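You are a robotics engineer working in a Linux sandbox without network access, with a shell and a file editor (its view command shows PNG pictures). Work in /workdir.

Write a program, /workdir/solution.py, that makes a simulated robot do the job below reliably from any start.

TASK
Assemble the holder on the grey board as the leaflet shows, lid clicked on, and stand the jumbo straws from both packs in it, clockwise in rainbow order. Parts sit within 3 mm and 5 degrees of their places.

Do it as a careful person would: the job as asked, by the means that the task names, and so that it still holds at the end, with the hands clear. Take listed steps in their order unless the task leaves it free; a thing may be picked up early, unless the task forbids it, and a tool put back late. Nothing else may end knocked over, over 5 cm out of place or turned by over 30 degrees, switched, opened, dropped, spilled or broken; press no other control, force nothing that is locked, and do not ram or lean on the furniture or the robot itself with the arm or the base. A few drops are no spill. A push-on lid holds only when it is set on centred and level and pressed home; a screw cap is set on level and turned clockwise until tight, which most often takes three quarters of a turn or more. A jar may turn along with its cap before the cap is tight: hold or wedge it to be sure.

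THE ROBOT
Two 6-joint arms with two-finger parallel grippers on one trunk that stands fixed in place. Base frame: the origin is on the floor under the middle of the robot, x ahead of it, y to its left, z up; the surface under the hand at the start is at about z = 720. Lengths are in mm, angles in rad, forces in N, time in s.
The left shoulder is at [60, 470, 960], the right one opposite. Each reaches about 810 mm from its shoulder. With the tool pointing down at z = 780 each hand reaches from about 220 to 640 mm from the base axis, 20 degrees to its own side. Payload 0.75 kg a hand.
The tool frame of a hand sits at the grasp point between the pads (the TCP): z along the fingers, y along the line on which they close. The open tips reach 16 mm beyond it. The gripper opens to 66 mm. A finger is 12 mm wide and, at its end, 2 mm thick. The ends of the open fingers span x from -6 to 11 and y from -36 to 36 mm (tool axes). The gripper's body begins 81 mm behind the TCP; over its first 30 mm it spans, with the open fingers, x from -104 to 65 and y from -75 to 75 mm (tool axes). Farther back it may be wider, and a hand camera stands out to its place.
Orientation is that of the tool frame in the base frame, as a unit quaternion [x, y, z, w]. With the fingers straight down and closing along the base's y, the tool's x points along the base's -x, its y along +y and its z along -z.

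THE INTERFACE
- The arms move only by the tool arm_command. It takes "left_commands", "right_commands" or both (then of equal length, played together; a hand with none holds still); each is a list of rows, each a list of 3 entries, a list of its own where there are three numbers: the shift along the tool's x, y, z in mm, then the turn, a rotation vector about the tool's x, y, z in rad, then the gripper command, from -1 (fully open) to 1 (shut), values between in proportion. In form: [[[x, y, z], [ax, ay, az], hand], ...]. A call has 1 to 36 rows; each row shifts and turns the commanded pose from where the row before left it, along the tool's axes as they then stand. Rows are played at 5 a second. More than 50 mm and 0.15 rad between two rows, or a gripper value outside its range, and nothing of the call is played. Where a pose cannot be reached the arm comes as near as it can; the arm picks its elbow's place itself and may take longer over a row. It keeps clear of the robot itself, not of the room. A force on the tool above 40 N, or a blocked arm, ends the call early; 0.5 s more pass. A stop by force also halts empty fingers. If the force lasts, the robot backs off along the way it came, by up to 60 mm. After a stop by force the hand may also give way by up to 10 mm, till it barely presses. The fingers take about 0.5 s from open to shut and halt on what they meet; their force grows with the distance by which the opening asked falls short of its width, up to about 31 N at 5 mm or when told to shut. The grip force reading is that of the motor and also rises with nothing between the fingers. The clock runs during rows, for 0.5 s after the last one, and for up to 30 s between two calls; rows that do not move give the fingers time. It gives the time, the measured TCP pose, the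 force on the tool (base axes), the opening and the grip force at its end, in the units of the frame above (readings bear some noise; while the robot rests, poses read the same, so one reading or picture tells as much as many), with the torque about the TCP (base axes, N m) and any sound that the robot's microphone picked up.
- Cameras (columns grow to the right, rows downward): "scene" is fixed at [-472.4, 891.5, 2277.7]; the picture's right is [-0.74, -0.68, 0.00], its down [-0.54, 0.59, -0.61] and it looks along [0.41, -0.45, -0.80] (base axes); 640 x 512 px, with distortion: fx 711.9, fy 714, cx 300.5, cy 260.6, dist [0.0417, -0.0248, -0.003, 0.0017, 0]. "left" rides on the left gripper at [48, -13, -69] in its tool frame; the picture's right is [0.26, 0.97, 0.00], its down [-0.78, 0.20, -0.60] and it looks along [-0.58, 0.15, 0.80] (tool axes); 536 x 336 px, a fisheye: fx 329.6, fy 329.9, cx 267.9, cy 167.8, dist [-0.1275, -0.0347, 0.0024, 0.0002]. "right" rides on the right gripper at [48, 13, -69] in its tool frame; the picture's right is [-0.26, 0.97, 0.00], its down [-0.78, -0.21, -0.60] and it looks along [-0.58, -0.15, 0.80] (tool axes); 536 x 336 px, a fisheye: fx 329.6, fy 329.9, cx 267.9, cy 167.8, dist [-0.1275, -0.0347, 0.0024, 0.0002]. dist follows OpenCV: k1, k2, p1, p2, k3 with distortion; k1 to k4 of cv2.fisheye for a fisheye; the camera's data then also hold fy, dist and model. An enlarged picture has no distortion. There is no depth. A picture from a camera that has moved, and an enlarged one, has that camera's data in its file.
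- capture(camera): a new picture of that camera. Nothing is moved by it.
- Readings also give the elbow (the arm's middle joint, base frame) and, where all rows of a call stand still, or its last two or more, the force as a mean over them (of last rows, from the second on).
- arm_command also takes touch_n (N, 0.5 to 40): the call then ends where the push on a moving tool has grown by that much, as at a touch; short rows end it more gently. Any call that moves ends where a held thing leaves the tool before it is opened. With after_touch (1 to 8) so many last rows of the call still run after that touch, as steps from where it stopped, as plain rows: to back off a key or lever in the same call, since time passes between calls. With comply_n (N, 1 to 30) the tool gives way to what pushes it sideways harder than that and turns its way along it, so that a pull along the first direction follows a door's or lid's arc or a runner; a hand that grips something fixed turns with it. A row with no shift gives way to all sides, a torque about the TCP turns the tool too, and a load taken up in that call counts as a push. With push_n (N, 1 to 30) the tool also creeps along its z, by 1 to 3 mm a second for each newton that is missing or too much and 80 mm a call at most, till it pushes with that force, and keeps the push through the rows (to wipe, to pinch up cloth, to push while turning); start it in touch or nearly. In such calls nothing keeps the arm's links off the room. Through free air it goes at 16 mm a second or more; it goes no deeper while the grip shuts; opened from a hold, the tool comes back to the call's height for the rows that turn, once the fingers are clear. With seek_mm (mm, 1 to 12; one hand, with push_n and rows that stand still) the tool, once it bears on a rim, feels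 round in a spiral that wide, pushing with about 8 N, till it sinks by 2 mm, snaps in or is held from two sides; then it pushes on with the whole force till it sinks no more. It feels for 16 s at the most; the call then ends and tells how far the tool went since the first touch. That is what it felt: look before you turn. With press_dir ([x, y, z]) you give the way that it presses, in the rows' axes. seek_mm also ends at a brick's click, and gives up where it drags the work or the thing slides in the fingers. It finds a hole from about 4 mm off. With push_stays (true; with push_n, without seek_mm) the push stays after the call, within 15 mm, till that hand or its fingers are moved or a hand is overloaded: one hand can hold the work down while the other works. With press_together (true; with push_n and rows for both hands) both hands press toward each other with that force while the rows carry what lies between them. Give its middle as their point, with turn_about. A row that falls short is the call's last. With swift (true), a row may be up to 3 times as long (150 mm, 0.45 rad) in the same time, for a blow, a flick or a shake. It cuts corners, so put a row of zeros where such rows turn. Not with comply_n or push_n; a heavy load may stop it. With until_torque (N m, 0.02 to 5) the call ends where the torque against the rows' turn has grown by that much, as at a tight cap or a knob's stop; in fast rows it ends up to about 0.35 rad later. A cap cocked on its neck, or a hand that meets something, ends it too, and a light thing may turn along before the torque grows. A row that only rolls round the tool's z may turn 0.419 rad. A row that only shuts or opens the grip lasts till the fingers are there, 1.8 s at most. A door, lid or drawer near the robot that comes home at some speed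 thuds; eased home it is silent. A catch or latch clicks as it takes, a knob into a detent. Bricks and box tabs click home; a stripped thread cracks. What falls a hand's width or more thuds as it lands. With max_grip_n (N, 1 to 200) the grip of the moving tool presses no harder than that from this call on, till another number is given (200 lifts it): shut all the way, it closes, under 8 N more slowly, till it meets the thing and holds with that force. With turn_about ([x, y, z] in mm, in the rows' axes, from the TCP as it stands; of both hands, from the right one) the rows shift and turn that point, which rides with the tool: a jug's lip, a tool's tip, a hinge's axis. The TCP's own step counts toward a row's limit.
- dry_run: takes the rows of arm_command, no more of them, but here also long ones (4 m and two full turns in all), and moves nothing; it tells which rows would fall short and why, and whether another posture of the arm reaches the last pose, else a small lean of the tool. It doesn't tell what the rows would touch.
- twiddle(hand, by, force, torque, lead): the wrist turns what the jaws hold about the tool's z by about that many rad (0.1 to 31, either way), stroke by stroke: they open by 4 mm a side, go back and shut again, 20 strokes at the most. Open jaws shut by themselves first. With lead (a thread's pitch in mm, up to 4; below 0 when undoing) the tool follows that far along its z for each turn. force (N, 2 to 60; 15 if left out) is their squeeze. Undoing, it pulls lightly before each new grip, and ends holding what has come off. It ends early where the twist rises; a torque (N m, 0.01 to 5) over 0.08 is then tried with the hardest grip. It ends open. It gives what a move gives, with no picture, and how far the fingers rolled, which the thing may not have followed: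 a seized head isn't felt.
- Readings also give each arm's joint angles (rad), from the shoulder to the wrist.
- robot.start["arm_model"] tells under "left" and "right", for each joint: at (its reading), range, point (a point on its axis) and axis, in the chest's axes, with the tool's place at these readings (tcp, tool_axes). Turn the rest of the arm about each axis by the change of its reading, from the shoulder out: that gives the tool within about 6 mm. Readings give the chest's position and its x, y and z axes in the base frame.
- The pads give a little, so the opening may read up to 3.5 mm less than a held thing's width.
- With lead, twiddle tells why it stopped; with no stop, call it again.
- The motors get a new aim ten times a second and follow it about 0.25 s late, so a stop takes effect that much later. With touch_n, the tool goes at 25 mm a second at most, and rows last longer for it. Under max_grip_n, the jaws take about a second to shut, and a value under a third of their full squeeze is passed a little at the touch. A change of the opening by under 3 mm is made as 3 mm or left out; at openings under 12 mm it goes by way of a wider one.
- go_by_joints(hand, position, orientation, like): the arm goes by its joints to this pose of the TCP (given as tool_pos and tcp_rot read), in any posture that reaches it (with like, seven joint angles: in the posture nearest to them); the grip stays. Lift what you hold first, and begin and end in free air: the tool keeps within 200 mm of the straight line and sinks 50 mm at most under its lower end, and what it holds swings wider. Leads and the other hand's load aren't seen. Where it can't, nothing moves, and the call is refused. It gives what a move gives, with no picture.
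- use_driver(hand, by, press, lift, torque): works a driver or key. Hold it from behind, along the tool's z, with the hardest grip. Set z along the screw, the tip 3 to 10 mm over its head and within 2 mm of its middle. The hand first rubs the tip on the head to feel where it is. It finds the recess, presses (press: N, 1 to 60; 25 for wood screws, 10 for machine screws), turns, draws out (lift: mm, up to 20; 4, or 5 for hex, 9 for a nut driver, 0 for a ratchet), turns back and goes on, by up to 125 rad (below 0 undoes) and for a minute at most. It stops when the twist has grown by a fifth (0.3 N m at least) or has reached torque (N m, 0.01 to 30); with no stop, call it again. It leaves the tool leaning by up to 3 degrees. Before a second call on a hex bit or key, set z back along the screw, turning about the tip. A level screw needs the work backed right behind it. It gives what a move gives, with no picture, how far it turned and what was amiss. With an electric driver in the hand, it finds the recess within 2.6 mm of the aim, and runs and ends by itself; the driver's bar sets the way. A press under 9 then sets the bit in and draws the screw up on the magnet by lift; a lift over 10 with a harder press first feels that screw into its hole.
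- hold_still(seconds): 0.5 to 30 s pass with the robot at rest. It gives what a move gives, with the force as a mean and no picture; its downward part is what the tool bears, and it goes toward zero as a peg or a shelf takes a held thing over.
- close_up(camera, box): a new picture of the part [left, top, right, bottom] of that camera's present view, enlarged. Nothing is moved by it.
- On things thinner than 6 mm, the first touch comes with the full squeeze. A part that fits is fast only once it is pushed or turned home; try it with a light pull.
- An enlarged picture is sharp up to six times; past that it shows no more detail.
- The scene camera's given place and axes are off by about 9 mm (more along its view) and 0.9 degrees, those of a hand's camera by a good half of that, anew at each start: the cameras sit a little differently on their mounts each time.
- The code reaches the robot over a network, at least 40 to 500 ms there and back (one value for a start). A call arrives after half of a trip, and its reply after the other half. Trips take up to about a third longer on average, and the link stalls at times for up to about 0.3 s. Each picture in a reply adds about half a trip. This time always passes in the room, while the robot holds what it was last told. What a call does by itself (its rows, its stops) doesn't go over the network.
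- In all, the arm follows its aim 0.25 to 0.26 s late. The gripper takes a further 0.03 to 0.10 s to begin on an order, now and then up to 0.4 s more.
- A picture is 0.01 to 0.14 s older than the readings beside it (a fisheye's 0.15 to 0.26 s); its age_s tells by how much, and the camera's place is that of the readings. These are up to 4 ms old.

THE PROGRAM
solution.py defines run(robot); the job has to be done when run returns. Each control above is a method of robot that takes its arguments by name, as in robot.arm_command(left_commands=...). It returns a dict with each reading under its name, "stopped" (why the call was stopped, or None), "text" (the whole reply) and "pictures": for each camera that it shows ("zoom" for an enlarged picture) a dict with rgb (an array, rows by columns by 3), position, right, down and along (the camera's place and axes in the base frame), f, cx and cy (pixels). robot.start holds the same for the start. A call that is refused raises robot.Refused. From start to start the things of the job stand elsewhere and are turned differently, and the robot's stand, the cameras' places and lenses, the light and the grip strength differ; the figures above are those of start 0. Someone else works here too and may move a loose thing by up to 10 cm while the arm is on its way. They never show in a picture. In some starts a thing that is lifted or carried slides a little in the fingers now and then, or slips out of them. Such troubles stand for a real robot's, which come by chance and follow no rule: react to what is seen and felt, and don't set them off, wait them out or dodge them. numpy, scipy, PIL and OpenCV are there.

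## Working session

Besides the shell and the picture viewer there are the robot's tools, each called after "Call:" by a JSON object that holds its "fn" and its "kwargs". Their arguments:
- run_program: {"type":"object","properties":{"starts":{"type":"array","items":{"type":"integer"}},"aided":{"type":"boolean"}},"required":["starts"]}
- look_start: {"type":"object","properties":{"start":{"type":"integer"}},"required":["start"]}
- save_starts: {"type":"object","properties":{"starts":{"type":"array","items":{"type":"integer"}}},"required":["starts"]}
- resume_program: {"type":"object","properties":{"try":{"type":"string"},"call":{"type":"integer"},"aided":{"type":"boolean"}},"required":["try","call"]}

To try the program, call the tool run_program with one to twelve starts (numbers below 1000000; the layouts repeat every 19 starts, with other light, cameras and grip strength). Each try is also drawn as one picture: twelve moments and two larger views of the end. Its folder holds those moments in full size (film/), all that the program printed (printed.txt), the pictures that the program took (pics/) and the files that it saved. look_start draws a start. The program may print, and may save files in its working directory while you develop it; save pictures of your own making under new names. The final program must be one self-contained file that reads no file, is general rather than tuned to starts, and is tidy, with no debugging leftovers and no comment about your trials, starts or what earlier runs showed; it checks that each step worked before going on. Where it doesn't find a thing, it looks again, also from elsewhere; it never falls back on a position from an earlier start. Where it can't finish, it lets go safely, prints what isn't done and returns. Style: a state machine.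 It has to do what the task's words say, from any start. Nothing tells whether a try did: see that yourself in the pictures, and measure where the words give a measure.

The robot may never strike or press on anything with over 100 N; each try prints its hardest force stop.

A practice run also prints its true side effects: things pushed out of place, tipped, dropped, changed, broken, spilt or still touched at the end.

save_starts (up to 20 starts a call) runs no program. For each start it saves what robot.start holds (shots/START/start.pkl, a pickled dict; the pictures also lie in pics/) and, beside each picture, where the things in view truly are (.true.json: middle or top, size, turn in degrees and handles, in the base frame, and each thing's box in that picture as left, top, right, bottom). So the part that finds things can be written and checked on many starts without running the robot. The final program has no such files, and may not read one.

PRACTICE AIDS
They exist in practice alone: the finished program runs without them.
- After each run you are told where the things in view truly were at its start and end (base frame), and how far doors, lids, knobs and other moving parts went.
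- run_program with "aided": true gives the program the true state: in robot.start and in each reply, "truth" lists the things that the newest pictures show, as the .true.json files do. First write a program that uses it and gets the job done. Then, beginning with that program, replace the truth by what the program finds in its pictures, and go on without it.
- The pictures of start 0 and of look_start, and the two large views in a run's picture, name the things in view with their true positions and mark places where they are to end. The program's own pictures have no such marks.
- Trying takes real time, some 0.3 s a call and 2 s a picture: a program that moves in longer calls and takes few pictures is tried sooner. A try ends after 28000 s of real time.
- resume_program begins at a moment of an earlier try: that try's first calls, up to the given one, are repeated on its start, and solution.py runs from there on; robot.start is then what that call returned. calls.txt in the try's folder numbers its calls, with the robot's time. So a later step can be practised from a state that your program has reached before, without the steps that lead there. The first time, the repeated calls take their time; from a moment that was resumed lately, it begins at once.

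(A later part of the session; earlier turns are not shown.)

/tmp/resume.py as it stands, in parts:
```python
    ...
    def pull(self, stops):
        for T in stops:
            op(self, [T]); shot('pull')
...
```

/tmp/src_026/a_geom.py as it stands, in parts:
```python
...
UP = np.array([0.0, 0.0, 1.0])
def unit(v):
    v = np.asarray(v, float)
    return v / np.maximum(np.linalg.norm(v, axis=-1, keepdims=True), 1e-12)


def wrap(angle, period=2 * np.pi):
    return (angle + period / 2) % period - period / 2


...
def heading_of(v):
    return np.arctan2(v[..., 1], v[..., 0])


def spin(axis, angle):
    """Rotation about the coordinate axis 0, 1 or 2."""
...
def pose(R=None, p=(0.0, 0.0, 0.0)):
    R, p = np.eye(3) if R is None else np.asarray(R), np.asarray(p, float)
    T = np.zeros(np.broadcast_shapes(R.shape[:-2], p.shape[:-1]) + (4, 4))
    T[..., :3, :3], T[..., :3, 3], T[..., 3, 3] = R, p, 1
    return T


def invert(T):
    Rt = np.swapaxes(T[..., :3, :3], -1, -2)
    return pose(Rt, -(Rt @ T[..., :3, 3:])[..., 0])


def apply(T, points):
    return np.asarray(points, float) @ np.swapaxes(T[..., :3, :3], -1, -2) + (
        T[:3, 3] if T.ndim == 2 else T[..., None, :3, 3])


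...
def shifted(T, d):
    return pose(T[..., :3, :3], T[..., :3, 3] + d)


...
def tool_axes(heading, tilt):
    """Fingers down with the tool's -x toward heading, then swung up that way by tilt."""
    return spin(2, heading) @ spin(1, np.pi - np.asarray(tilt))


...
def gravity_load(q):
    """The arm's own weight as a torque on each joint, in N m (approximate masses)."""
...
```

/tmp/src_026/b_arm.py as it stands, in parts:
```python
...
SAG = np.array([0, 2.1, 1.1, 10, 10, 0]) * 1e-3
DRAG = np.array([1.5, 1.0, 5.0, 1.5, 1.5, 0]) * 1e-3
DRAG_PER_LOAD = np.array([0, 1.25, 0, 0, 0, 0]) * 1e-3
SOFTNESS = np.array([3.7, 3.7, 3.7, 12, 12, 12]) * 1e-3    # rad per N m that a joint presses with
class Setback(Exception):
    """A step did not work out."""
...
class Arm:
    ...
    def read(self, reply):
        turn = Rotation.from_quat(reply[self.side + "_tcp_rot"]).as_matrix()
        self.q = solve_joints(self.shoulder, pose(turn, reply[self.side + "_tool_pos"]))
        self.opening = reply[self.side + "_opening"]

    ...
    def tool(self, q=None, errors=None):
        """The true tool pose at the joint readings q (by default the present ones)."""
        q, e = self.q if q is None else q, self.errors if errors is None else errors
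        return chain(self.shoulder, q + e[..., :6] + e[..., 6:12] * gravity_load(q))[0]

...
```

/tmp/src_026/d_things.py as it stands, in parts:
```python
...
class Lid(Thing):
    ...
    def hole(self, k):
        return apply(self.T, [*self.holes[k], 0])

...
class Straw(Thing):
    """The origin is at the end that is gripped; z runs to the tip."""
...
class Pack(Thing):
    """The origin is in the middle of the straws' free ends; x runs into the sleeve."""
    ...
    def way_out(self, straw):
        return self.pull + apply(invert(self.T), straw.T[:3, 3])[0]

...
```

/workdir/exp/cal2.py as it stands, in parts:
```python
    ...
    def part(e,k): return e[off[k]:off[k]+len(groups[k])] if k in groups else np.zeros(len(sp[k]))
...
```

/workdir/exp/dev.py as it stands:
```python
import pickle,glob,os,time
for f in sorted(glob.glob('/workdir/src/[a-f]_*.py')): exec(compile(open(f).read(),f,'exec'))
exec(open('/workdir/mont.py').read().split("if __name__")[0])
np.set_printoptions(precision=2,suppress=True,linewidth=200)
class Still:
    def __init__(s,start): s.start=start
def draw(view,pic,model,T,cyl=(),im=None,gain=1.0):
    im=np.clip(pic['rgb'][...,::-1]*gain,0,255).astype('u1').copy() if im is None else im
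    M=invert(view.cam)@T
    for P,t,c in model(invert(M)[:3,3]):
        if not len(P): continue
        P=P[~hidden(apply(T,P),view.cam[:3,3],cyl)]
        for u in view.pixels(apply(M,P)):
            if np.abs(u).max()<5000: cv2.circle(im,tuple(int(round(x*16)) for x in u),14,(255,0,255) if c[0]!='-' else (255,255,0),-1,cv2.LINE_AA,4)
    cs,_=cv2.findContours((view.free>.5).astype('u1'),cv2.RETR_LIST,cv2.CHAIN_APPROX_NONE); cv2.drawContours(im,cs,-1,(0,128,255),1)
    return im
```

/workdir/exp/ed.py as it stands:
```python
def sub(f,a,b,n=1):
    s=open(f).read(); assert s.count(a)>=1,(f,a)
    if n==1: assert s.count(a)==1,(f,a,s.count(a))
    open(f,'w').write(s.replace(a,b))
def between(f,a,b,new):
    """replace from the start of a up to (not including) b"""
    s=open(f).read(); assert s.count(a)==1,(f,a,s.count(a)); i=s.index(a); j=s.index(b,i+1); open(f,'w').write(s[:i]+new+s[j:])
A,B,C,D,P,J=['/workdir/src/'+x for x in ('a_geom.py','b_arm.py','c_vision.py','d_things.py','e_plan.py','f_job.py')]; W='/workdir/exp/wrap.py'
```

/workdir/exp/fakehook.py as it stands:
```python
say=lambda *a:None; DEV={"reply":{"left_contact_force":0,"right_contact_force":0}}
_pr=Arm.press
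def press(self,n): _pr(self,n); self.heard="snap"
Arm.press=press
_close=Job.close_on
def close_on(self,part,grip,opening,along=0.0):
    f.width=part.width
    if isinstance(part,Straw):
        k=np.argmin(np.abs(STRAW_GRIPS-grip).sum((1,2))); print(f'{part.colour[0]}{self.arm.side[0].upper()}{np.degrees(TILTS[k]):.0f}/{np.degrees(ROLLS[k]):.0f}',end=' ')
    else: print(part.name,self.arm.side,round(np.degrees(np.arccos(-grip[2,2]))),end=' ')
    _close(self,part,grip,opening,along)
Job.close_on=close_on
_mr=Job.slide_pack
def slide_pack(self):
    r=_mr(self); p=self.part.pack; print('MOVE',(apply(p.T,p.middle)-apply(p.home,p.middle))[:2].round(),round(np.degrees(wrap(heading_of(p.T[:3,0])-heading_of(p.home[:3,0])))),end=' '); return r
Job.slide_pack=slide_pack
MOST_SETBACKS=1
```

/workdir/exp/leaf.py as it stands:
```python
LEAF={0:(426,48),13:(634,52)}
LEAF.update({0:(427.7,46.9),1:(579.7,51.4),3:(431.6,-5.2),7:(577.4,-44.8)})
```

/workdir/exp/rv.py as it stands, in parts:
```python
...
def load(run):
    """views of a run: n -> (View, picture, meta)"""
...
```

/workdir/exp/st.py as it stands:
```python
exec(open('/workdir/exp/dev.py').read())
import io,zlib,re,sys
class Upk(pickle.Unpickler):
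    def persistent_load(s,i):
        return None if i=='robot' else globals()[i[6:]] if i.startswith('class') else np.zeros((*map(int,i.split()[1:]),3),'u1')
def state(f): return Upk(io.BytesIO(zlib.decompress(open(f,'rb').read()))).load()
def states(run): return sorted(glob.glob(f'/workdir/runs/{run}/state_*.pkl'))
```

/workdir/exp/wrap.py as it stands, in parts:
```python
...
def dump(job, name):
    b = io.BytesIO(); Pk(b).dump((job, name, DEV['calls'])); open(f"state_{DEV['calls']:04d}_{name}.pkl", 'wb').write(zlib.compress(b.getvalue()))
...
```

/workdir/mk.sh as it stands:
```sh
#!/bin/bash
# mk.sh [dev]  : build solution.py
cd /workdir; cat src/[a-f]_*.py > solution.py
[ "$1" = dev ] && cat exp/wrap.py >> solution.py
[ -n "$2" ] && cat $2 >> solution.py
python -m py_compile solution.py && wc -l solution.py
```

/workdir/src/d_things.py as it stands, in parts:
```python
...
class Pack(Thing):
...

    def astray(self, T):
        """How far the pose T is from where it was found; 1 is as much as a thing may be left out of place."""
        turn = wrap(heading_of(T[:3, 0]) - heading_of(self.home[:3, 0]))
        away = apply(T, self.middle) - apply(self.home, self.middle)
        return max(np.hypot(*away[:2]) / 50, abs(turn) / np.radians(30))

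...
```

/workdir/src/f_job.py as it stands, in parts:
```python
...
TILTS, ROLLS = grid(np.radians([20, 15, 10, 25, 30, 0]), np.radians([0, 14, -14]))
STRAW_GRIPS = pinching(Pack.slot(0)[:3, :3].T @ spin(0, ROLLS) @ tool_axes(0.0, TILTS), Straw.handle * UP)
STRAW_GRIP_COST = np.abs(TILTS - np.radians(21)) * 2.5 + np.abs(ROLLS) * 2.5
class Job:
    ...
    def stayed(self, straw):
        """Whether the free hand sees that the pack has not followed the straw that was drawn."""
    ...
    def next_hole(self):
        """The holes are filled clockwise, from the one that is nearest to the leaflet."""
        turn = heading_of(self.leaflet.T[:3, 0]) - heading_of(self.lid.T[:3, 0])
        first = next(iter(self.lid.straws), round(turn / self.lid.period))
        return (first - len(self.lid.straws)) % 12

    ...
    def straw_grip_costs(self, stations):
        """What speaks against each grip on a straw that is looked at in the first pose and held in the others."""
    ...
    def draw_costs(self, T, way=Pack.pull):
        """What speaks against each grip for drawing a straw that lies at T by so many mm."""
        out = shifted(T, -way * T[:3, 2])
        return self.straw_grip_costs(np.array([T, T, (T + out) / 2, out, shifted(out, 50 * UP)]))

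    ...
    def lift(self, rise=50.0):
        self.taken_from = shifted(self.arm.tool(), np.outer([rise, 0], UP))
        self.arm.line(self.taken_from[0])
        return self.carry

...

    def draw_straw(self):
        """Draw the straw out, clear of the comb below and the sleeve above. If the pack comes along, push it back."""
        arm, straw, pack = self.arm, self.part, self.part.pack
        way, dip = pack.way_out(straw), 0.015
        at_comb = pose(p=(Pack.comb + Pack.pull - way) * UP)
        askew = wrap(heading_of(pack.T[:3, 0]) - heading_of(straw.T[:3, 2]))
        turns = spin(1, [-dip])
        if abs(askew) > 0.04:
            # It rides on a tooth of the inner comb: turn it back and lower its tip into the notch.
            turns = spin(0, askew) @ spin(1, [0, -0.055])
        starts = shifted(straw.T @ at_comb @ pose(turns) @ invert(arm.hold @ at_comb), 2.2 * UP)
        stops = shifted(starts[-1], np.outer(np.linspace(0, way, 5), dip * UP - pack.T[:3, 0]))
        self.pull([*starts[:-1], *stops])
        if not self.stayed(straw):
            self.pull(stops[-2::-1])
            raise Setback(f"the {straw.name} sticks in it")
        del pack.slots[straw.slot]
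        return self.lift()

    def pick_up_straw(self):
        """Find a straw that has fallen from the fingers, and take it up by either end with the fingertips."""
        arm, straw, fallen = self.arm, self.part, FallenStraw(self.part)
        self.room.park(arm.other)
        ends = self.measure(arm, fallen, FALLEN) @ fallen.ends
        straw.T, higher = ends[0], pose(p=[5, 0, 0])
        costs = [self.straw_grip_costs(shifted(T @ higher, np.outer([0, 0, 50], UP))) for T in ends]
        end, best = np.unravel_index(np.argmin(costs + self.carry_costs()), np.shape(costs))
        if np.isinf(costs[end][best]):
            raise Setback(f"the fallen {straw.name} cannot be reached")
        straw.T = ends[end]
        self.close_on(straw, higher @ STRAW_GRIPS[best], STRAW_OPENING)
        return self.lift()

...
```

```bash
cd /workdir && cat /tmp/fk.txt | cut -c1-220; cat > /tmp/e.py <<'E'
exec(open('/workdir/exp/ed.py').read())
between(J,'    def draw_straw(self):','    def pick_up_straw','''    def draw_straw(self):
        """Draw the straw out; if the pack comes along, push it back.

        It passes between the comb and the sleeve's top, and slopes more and more to get the fingers over the board."""
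        arm, straw, pack = self.arm, self.part, self.part.pack
        way = pack.way_out(straw)
        at_comb = pose(p=(Pack.comb + Pack.pull - way) * UP)
        over_comb, hold = shifted(straw.T @ at_comb, 2.2 * UP), arm.hold @ at_comb
        askew = wrap(heading_of(pack.T[:3, 0]) - heading_of(straw.T[:3, 2]))
        if abs(askew) > 0.04:
            # Its tip is up on a tooth of the inner comb: turn it back before it is lowered.
            over_comb = over_comb @ pose(spin(0, askew))
            self.pull([over_comb @ invert(hold)])
            hold = hold @ pose(spin(1, 0.04))
        drawn, slopes = np.linspace([0, 0.013], [way, 0.053], 5).T
        stops = over_comb @ pose(spin(1, -slopes)) @ pose(p=np.outer(-drawn, UP)) @ invert(hold)
        self.pull(stops)
        if not self.stayed(straw):
            self.pull(stops[-2::-1])
            raise Setback(f"the {straw.name} sticks in it")
        del pack.slots[straw.slot]
        return self.lift(45)

''')
sub(J,"@ tool_axes(0.0, TILTS), Straw.handle * UP)","@ tool_axes(0.0, TILTS), [2.5, 0, Straw.handle])")
sub(J,"pose(p=[5, 0, 0])","pose(p=[2.5, 0, 0])")
E
python /tmp/e.py; python exp/fake.py 13 2>&1 | tail -8 | cut -c1-300
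```

```text
insert right 30 lid left 5 rL0/0 gR10/0 MOVE [-30. -30.] 28 .oL0/0 oR10/14 .yR15/0 gL0/0 .bL0/0 .pL15/0 .MOVE [-30. -20.] 24 pR15/14 Done.	1 794  40 s
insert right 40 lid left 10 rL15/0 gR0/0 MOVE [-40. -30.] 32 .oL10/0 oR10/14 .yR15/0 gL10/0 .bL10/-14 ...MOVE [-40. -20.] 28 pR15/14 Done.	13 795  36 s
insert left 10 lid left 0 ..MOVE [-30. -10.] 24 ..MOVE [-20.   0.] -8 .oR20/14 yL20/14 ..gR20/-14 bL20/-14 ...Done.	0 799  41 s
insert left 30 lid left 5 rL15/-14 .oL0/0 oR10/14 .yR10/0 gL0/0 .bL0/-14 ..pR15/14 Done.	2 759  22 s
insert right 0 lid left 0 .rR0/0 .MOVE [-10.   0.] -8 ..MOVE [-30. -20.] 24 .yL20/14 ..gR15/-14 bL20/-14 ...Done.	3 798  34 s
insert right 15 lid left 30 rL0/-14 rR15/0 .MOVE [-30.  20.] -24 oL15/0 .MOVE [-20. -20.] 16 .....bL20/-14 ...Done.	4 798  28 s
insert right 20 lid left 0 .rR15/0 ..MOVE [-30. -20.] 20 .........Done.	5 775  29 s
insert right 0 lid left 0 ..MOVE [-30. -20.] 20 ..MOVE [-20.  20.] -12 ..MOVE [-40. -20.] 28 oR20/14 yL20/14 ...MOVE [-30. -20.] 20 .bL20/-14 ..pR20/14 Done.	6 837  54 s
insert right 10 lid left 25 rL0/0 .oL0/-14 oR20/14 yL15/0 .gL0/0 ..MOVE [-20.  30.] -20 ....Done.	7 778  27 s
insert left 10 lid left 0 .rR10/0 ..MOVE [-30. -20.] 24 .........Done.	8 775  30 s
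insert right 0 lid left 20 rL0/0 .MOVE [-30. -20.] 24 ..MOVE [-20.  30.] -20 ..MOVE [-60. -30.] 32 .....bL15/0 ..pR15/0 MOVE [-30. -20.] 24 pR20/14 Done.	12 835  58 s
insert right 0 lid left 0 rL15/0 rR0/-14 .MOVE [-20.   0.] -12 ..yL20/14 ...MOVE [ 0. -0.] -16 .bL20/-14 ..pR20/14 Done.	9 797  36 s
insert left 0 lid left 0 .MOVE [-20.  20.] -12 .rR0/0 oL15/-14 bR15/0 MOVE [-30. -40.] 24 oR15/14 yL20/14 ...MOVE [-10. -30.] 12 ..MOVE [-30.  20.] -16 bL20/-14 .pL20/14 pR20/14 MOVE [-20. -30.] 16 pR20/14 Done.	10 858  
insert right 0 lid left 0 .MOVE [-20.  20.] -20 .rR0/0 oL15/0 .MOVE [-30. -30.] 16 .yL20/14 ...MOVE [-10. -30.] 8 gR20/-14 bL15/0 MOVE [-30.  20.] -24 bL20/-14 .pL20/14 pR20/14 Done.	11 838  52 s
insert right 0 lid left 20 ..oL15/-14 .MOVE [-40. -10.] 24 oR25/0 ..gL15/0 ..MOVE [-10.  20.] -12 ....Done.	14 796  32 s
insert right 25 lid left 10 rL20/-14 rR15/0 .MOVE [-30.   0.] -16 ..MOVE [-20. -20.] 20 .....bL20/-14 ...Done.	15 795  32 s
insert right 0 lid right 5 .MOVE [-30.  20.] -16 .rR10/-14 oL15/0 .MOVE [-20. -30.] 16 .yL20/14 ...MOVE [-10. -30.] 8 gR20/-14 .MOVE [-30.  20.] -24 ...MOVE [-30.  20.] -16 .pR15/0 Done.	16 860  55 s
insert right 20 lid left 15 rL15/-14 rR10/0 .MOVE [-20.  20.] -20 ..MOVE [-30. -20.] 20 .....bL15/0 ...Done.	17 793  31 s
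insert left 0 lid left 0 .rR0/0 ..MOVE [-20. -30.] 20 oR20/14 yL20/14 ...MOVE [-20. -30.] 12 gR20/-14 bL20/-14 ..pR20/14 Done.	18 801  36 s
insert right 40 lid left 10 rL15/0 gR0/0 MOVE [-40. -30.] 32 rR20/0 oL10/0 oR10/14 yL20/0 yR15/0 gL10/0 gR20/0 bL0/0 bR20/0 pL20/0 pR20/0 MOVE [-40. -20.] 28 pR15/14 Done.
13 797 calls 146 pics 4409 rows 37 s
```

```bash
cd /workdir && cat > /tmp/e.py <<'E'
exec(open('/workdir/exp/ed.py').read())
between(J,'    def draw_straw(self):','    def pick_up_straw','''    def draw_straw(self):
        """Draw the straw out of the sleeve. If the pack comes along, it is pushed back."""
        arm, straw, pack = self.arm, self.part, self.part.pack
        way = pack.way_out(straw)
        askew = wrap(heading_of(pack.T[:3, 0]) - heading_of(straw.T[:3, 2]))
        if abs(askew) > 0.04:
            # Its tip is up on a tooth of the inner comb: turn it back before it is lowered.
            straw.T = straw.T @ Pack.about_comb(spin(0, askew), way)
            self.pull([straw.T @ invert(arm.hold)])
            arm.hold = arm.hold @ Pack.about_comb(spin(1, 0.04), way)
        stops = Pack.draw(straw.T, way) @ invert(arm.hold)
        self.pull(stops)
        if not self.stayed(straw):
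            self.pull(stops[-2::-1])
            raise Setback(f"the {straw.name} sticks in it")
        del pack.slots[straw.slot]
        return self.lift()

''')
sub(J,"[2.5, 0, Straw.handle])","[3, 0, Straw.handle])")
sub(J,"pose(p=[2.5, 0, 0])","pose(p=[2, 0, 0])")
sub(J,'''        out = shifted(T, -way * T[:3, 2])
        return self.straw_grip_costs(np.array([T, T, (T + out) / 2, out, shifted(out, 50 * UP)]))''',
'''        _, _, half, _, out = Pack.draw(T, way)
        return self.straw_grip_costs(np.array([T, T, half, out, shifted(out, 50 * UP)]))''')
sub(D,'''    def astray(self, T):''','''    @classmethod
    def about_comb(cls, turn, way):
        """A turn of a straw about the comb, in the straw's frame. way: how far it still has to be drawn."""
        comb = (cls.comb + cls.pull - way) * UP
        return pose(turn, comb - turn @ comb)

    @classmethod
    def draw(cls, T, way):
        """The poses by which a straw is drawn from T: clear of the comb, under the sleeve's top,
        and sloping so that the fingers pass over the board."""
        drawn, slopes = np.linspace([0, 0.015], [way, 0.03], 5).T
        return shifted(T, 2.2 * UP) @ cls.about_comb(spin(1, -slopes), way) @ pose(p=np.outer(-drawn, UP))

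    def astray(self, T):''')
E
python /tmp/e.py; python exp/fake.py 11 2>&1 | tail -8 | cut -c1-300; ./mk.sh dev
```

```text
insert right 0 lid left 0 pL20/0 MOVE [-20.  20.] -20 rL20/0 rR10/0 oL20/0 yR20/0 MOVE [-30. -30.] 16 oR20/0 yL20/14 yR20/0 gL20/0 bR20/0 MOVE [-10. -30.] 8 gR20/-14 bL15/0 MOVE [-30.  20.] -24 bL15/0 bR20/0 pL20/14 pR20/14 Done.
11 839 calls 150 pics 4402 rows 52 s
1970 solution.py
```

```bash
cd /workdir && cat > exp/miss.py <<'E'
exec(open('/workdir/exp/st.py').read())
np.set_printoptions(precision=1)
rows=[]
for d in sorted(glob.glob(f'/workdir/runs/{sys.argv[1]}_start*')):
    run=os.path.basename(d); S=states(run); M=pickle.load(open(d+'/moves.pkl','rb')); calls=[int(os.path.basename(f).split('_')[1]) for f in S]
    for i,f in enumerate(S[:-1]):
        if not f.endswith('stand_straw.pkl'): continue
        j2,name,c1=state(S[i+1]); job,_,c0=state(f); arm=job.arm; hold=j2.arm.hold; hole=job.lid.hole(job.next_hole())
        ms=[m for m in M if c0<m['call']<=c1 and m['side']==arm.side]
        k=[k for k,m in enumerate(ms) if m['rows']>=4 and k>0 and apply(ms[k-1]['T']@hold,job.part.tip)[2]-hole[2]<4.5]
        if not k: continue
        k=k[0]; a,b=ms[k-1],ms[k]
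        tip=lambda m:apply(m['T']@hold,job.part.tip)-hole
        r=unit((hole-arm.shoulder)*[1,1,0]); B=np.array([r,np.cross(UP,r)*arm.sign,UP])
        rows.append((name=='recover',run[-2:],b['call'],arm.side[0],B@tip(a),B@tip(b),(b['aim']-a['aim'])*1e3,(b['q']-a['q'])*1e3,a['lean'],b['lean'],B@np.array(b['F']),B@arm.tool()[:3,2]))
pickle.dump(rows,open('/tmp/miss.pkl','wb'))
for r in rows:
    if r[0]: print(*r[1:8],r[8],r[10])
print()
for r in [r for r in rows if not r[0]][::9]: print(*r[1:8],r[8],r[10])
H=np.array([r[5] for r in rows if not r[0]]); print(len(H),H.mean(0),H.std(0))
E
python exp/miss.py 026 2>&1 | cut -c1-230 | head -40
```

```text
19 396 l [-0.7 -0.3  1.5] [ 2.8 -1.3 -3.5] [  1.6  21.3  26.3 -23.7  -7.2  35.2] [ -1.3  12.3   5.3 -20.4  -1.6  32.3] [-1.   0.1 -1.   1.   0.3 -1. ] [ 1.4 -0.2  2.6]
19 877 r [-0.1  0.3  3.5] [ 4.9 -2.7  1.7] [  0.4  19.4  32.3  19.9 -15.6 -40.8] [ -1.2   0.7  20.1  35.6 -14.8 -34.6] [-1.  -0.1  1.   1.  -0.5 -1. ] [6.2 1.9 9.9]
20 752 r [-0.5 -0.6  1.5] [ 3.2 -1.1  0.3] [ -0.2  14.5  25.5  22.1 -12.3 -35.8] [  0.9  -8.2  29.4  33.8 -22.6 -39.2] [ 0.3 -1.   1.   0.7  0.3 -1. ] [11.7  3.1  3.9]
25 625 l [-0.7 -0.1  1.8] [ 2.5 -1.5  0. ] [  6.7  13.7  27.6 -27.7   0.1  42.4] [  0.6   3.9   9.7 -25.3   0.1  31.7] [-1.   0.7 -0.4 -0.8 -1.  -0.6] [-0.2  0.5  3.9]
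25 653 l [ 0.3 -0.1  1.3] [ 2.9 -0.8 -1.7] [ -3.    3.1  33.6 -16.9 -10.6  36.3] [ -2.4   2.3  12.2 -18.6  -5.2  32.5] [-1.   1.  -1.   0.3 -1.  -0.3] [1.6 0.8 5.1]
30 504 l [0.  0.6 1.8] [ 3.7  0.7 -0.5] [ -3.7  13.5  20.1 -15.6  -3.4  25.4] [ -0.7   5.9   8.1 -29.3  -4.9  30.2] [ 0.2  1.  -1.  -0.8  0.2  1. ] [0.5 0.7 4.9]
30 697 r [ 0.  -0.1  2.8] [ 5.6 -0.8 -0.4] [ 10.1   9.1  29.4  22.1 -11.9 -42.8] [  6.2   9.    6.9  31.6  -5.6 -43.1] [-1.   1.  -1.  -0.1  1.  -1. ] [1.4 0.4 7.4]
31 518 l [0.8 0.1 2.4] [5.5 1.3 0.2] [  8.2  -3.2  38.4  14.  -19.2 -35.8] [  4.5   0.6  14.   26.4 -17.4 -34.1] [-0.8  1.  -1.  -1.   1.   1. ] [ 4.8 -2.1  5.9]
31 655 l [-0.   0.4  3. ] [3.  0.5 0.7] [ -7.7   4.4  36.6 -21.4 -17.   39.7] [ -0.6   0.3  13.9 -22.3  -8.5  33.2] [ 0.7  1.  -1.   1.   1.  -1. ] [3.4 1.9 5.6]
35 437 r [-0.  -0.5  3. ] [ 6.4 -1.6 -0.1] [ -2.4  18.3  28.8  21.   -2.5 -45.4] [  0.5  10.5  15.5  42.5  -2.5 -52.4] [ 1.   0.6 -0.5  1.  -1.   0.1] [-0.   1.1  7.6]
35 682 r [ 0.1 -0.1  2.9] [ 5.1 -1.8 -0.2] [  0.9  12.5  29.6  23.5  -4.1 -42. ] [  1.    9.7  11.1  39.3  -3.1 -40.2] [ 1.   1.  -1.   0.7 -1.   0.2] [1.3 1.7 6.4]
35 804 r [0.5 0.5 2.4] [ 3.9 -2.6  0. ] [ -7.4  16.7  37.1  31.5  -6.  -44.4] [  0.4   5.4  10.8  27.3  -1.1 -32.7] [ 1.   0.3 -1.  -1.  -0.3  1. ] [ 1.  -1.2  5.6]

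19 243 l [-0.9 -0.2  3.3] [ 0.   0.8 -7.3] [  3.3  27.8   8.2  13.3  -6.3 -26.8] [  2.6  16.8  15.3  21.1  -5.2 -38.9] [ 0.4  0.1  1.   1.  -1.  -1. ] [ 0.8 -1.   2.9]
19 772 r [0.5 0.  3.2] [-0.1 -1.  -6.6] [ -0.5  11.9  24.1  18.1  -7.5 -34.7] [  0.7   7.2  21.2  15.9  -6.5 -30.5] [ 1.   0.6  1.   0.5 -1.  -1. ] [-0.2  1.   3. ]
20 589 l [-0.3 -1.5  1.7] [ 1.6  0.2 -6.2] [  3.   15.4  20.8 -10.9  11.   34.4] [ 0.1 17.4  1.6 -4.3  7.4 30.1] [-0.5  1.  -1.   0.2  0.7 -1. ] [ 1.9 -0.3  1.2]
25 337 r [ 0.5 -0.2  3.8] [ 2.5 -0.2 -6.2] [  0.8  18.8  28.1 -28.1  12.   44.2] [  0.8  22.8  13.3 -32.8  10.9  48.2] [ 0.9  1.  -1.   1.   0.1 -1. ] [-0.2 -0.1  1.5]
25 926 l [-0.1 -0.2  2.6] [ 0.5 -0.1 -6.6] [ -1.6   7.5  32.6 -20.4  -8.1  42.1] [ -1.5   8.7  20.8 -22.9  -7.6  43.4] [-1.   1.  -1.  -1.  -1.   0.1] [0.9 1.8 2.1]
27 623 r [-1.7 -0.5  2.5] [-0.5 -0.4 -6.3] [ -2.2  41.7  10.8  16.2  -6.2 -25.9] [  0.5  10.7  10.1  10.5  -4.8 -25.7] [ 0.8 -1.   1.   0.1 -1.   0.6] [2.  0.9 2.9]
28 465 l [-0.6 -1.3  3.6] [ 0.1  0.3 -5.4] [  1.3  39.2  22.  -21.9  -7.2  35.2] [  0.9  14.1   8.8 -14.1  -4.5  28.3] [ 0.6 -1.  -1.   1.   0.8 -1. ] [0.5 0.1 2.9]
29 300 r [-0.   0.6  1.1] [-0.1 -0.  -5.6] [  1.6  36.5   9.6   9.9  -2.7 -23. ] [  2.1   6.1  13.2  11.2  -4.4 -22.6] [ 1.  -1.   1.   1.  -0.1 -1. ] [0.4 0.7 2.1]
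29 823 l [-0.4 -0.1  2.1] [-0.2 -0.3 -4.5] [-3.  38.4  7.5 -7.   4.7 30.4] [-2.5 14.8  9.5 -8.   2.8 28.6] [-0.9 -1.   1.  -0.7 -0.   1. ] [0.7 0.7 2.2]
30 717 r [-0.1 -0.3  1.9] [ 2.1  1.7 -6.1] [  9.8   5.3  34.4  26.5 -10.2 -51.4] [  2.2  11.2  12.9  19.6  -1.2 -48.9] [-1.   1.  -1.   0.1  1.  -0.4] [-0.5  0.9  2.8]
31 542 l [-0.4  0.4  2.3] [-0.1 -0.4 -6.9] [ -6.8  21.3  27.3  35.4  -3.8 -48.1] [ -1.9   4.8  25.7  29.1  -7.4 -44.9] [ 0.5 -0.1  1.   1.  -1.  -1. ] [ 1.2 -0.6  2.1]
35 290 r [0.  0.  2.7] [ 0.7  1.  -7.2] [  3.9  13.8  30.6  24.2   2.2 -47.4] [  1.3  15.6  19.6  24.8   2.1 -52.6] [-1.   1.  -1.   0.1  1.  -1. ] [0.1 0.  1.7]
35 873 l [-0.2  0.1  3.2] [ 0.3  0.4 -8.2] [ -1.2  18.1  13.9 -18.    3.   33. ] [ -0.4  20.5  10.6 -19.7   0.9  33.2] [ 0.8  1.   0.5 -1.   1.   1. ] [-0.8  0.9  2.2]
36 664 r [-1.  -0.6  0.9] [ 1.3  1.  -4. ] [ -5.1 -12.7  42.5 -22.6 -20.3  43.2] [ -8.3  -1.8  20.1 -11.8 -19.9  30.5] [-1.  -0.2 -1.   1.  -1.  -1. ] [ 8.8 -2.8 -1.8]
122 [ 0.1  0.1 -6.3] [0.8 0.8 3.1]
```

```bash
cd /workdir && cat > exp/fr.py <<'E'
exec(open('/workdir/exp/st.py').read())
np.set_printoptions(precision=1)
R=[]
for d in sorted(glob.glob(f'/workdir/runs/{sys.argv[1]}_start*')):
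    run=os.path.basename(d); S=states(run); M=pickle.load(open(d+'/moves.pkl','rb')); calls=np.array([int(os.path.basename(f).split('_')[1]) for f in S])
    for a,b in zip(M,M[1:]):
        if a['side']!=b['side'] or b['call']!=a['call']+1 or np.abs(b['aim']-a['aim']).max()==0 or b['rows']>2: continue
        st=S[np.searchsorted(calls,b['call'])-1].split('_',3)[-1][:-4] if b['call']>calls[0] else 'x'
        if st=='stand_straw' and b['T'][2,3]<1040: continue
        if st in('set_lid','set_insert','check_lid'): continue
        q=b['q']; dl=b['lean']-a['lean']; load=gravity_load(q)
        want=b['aim']-a['aim']-(Arm.lag(q,b['lean'])-Arm.lag(a['q'],a['lean']))
        R.append((st=='stand_straw',dl,np.abs(load),(q-a['q']-want)*1e3,want*1e3))
for grp in (True,False):
    X=[r for r in R if r[0]==grp]; dl,ld,res,want=[np.array([r[k] for r in X]) for k in (1,2,3,4)]
    print('stand' if grp else 'other',len(X))
    for j in range(6):
        A=np.c_[dl[:,j],want[:,j],np.ones(len(X))]; c=np.linalg.lstsq(A,res[:,j],rcond=None)[0]
        bins=[res[(dl[:,j]>lo)&(dl[:,j]<=hi),j].mean() for lo,hi in((-3,-1.5),(-1.5,-.3),(-.3,.3),(.3,1.5),(1.5,3))]
        print(j,'load',np.percentile(ld[:,j],[10,50,90]),'coef',np.round(c,2).tolist(),'std',round(res[:,j].std(),1),round((res[:,j]-A@c).std(),1),np.array(bins))
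E
python exp/fr.py 026 2>&1 | grep -v Warn | cut -c1-200 | head -30
```

```text
stand 734
0 load [0. 0. 0.] coef [-1.46, 0.03, 0.02] std 1.7 1.4 [ 2.3  1.1  0.1 -1.1 -2.7]
1 load [ 6.4  8.5 10.8] coef [-2.38, 0.17, -0.12] std 3.0 2.3 [ 3.   1.8  0.3 -1.8 -3.8]
2 load [4.3 4.6 5. ] coef [-3.17, 0.12, -0.12] std 5.7 4.7 [ 4.8  2.3  0.4 -2.4 -5.4]
3 load [0.6 0.6 0.7] coef [-1.57, -0.07, 0.03] std 4.5 4.1 [ 3.7  1.8 -0.  -1.7 -3. ]
4 load [0.  0.2 0.5] coef [-2.0, 0.15, 0.14] std 3.3 2.9 [ 2.6  1.7  0.1 -1.4 -2.7]
5 load [0. 0. 0.] coef [-2.45, 0.01, -0.19] std 6.3 5.7 [ 4.   2.5 -0.  -3.  -5. ]
other 720
0 load [0. 0. 0.] coef [-0.93, -0.0, 0.09] std 2.2 2.1 [ 1.4  0.8  0.2 -1.  -1.1]
1 load [ 6.7  8.1 10. ] coef [-1.45, -0.02, 0.1] std 2.8 2.4 [ 2.5  1.9  0.1 -2.5 -4.7]
2 load [2.  2.8 3.8] coef [-0.51, 0.03, -0.24] std 3.8 3.8 [ 0.   0.3  0.1 -0.9 -1.4]
3 load [0.  0.1 0.2] coef [0.07, -0.0, -0.04] std 3.4 3.4 [-0.1 -0.1  0.1 -0.5  0.6]
4 load [0.  0.2 0.3] coef [-0.28, -0.01, -0.16] std 4.4 4.4 [ 2.3  0.8 -0.5 -0.8 -0.1]
5 load [0. 0. 0.] coef [-0.8, -0.04, -0.06] std 4.4 4.3 [ 1.5  0.8 -0.  -0.6 -2.1]
```

```bash
cd /workdir && cat > /tmp/e.py <<'E'
exec(open('/workdir/exp/ed.py').read())
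sub(B,"DRAG = np.array([1.5, 1.0, 5.0, 1.5, 1.5, 0]) * 1e-3","DRAG = np.array([2.2, 2.0, 2.0, 1.3, 2.2, 1.2]) * 1e-3")
sub(B,"DRAG_PER_LOAD = np.array([0, 1.25, 0, 0, 0, 0]) * 1e-3","DRAG_PER_LOAD = np.array([0, 1.25, 1.2, 3.0, 0, 0]) * 1e-3")
E
python /tmp/e.py; ./mk.sh dev
```

```text
1970 solution.py
```

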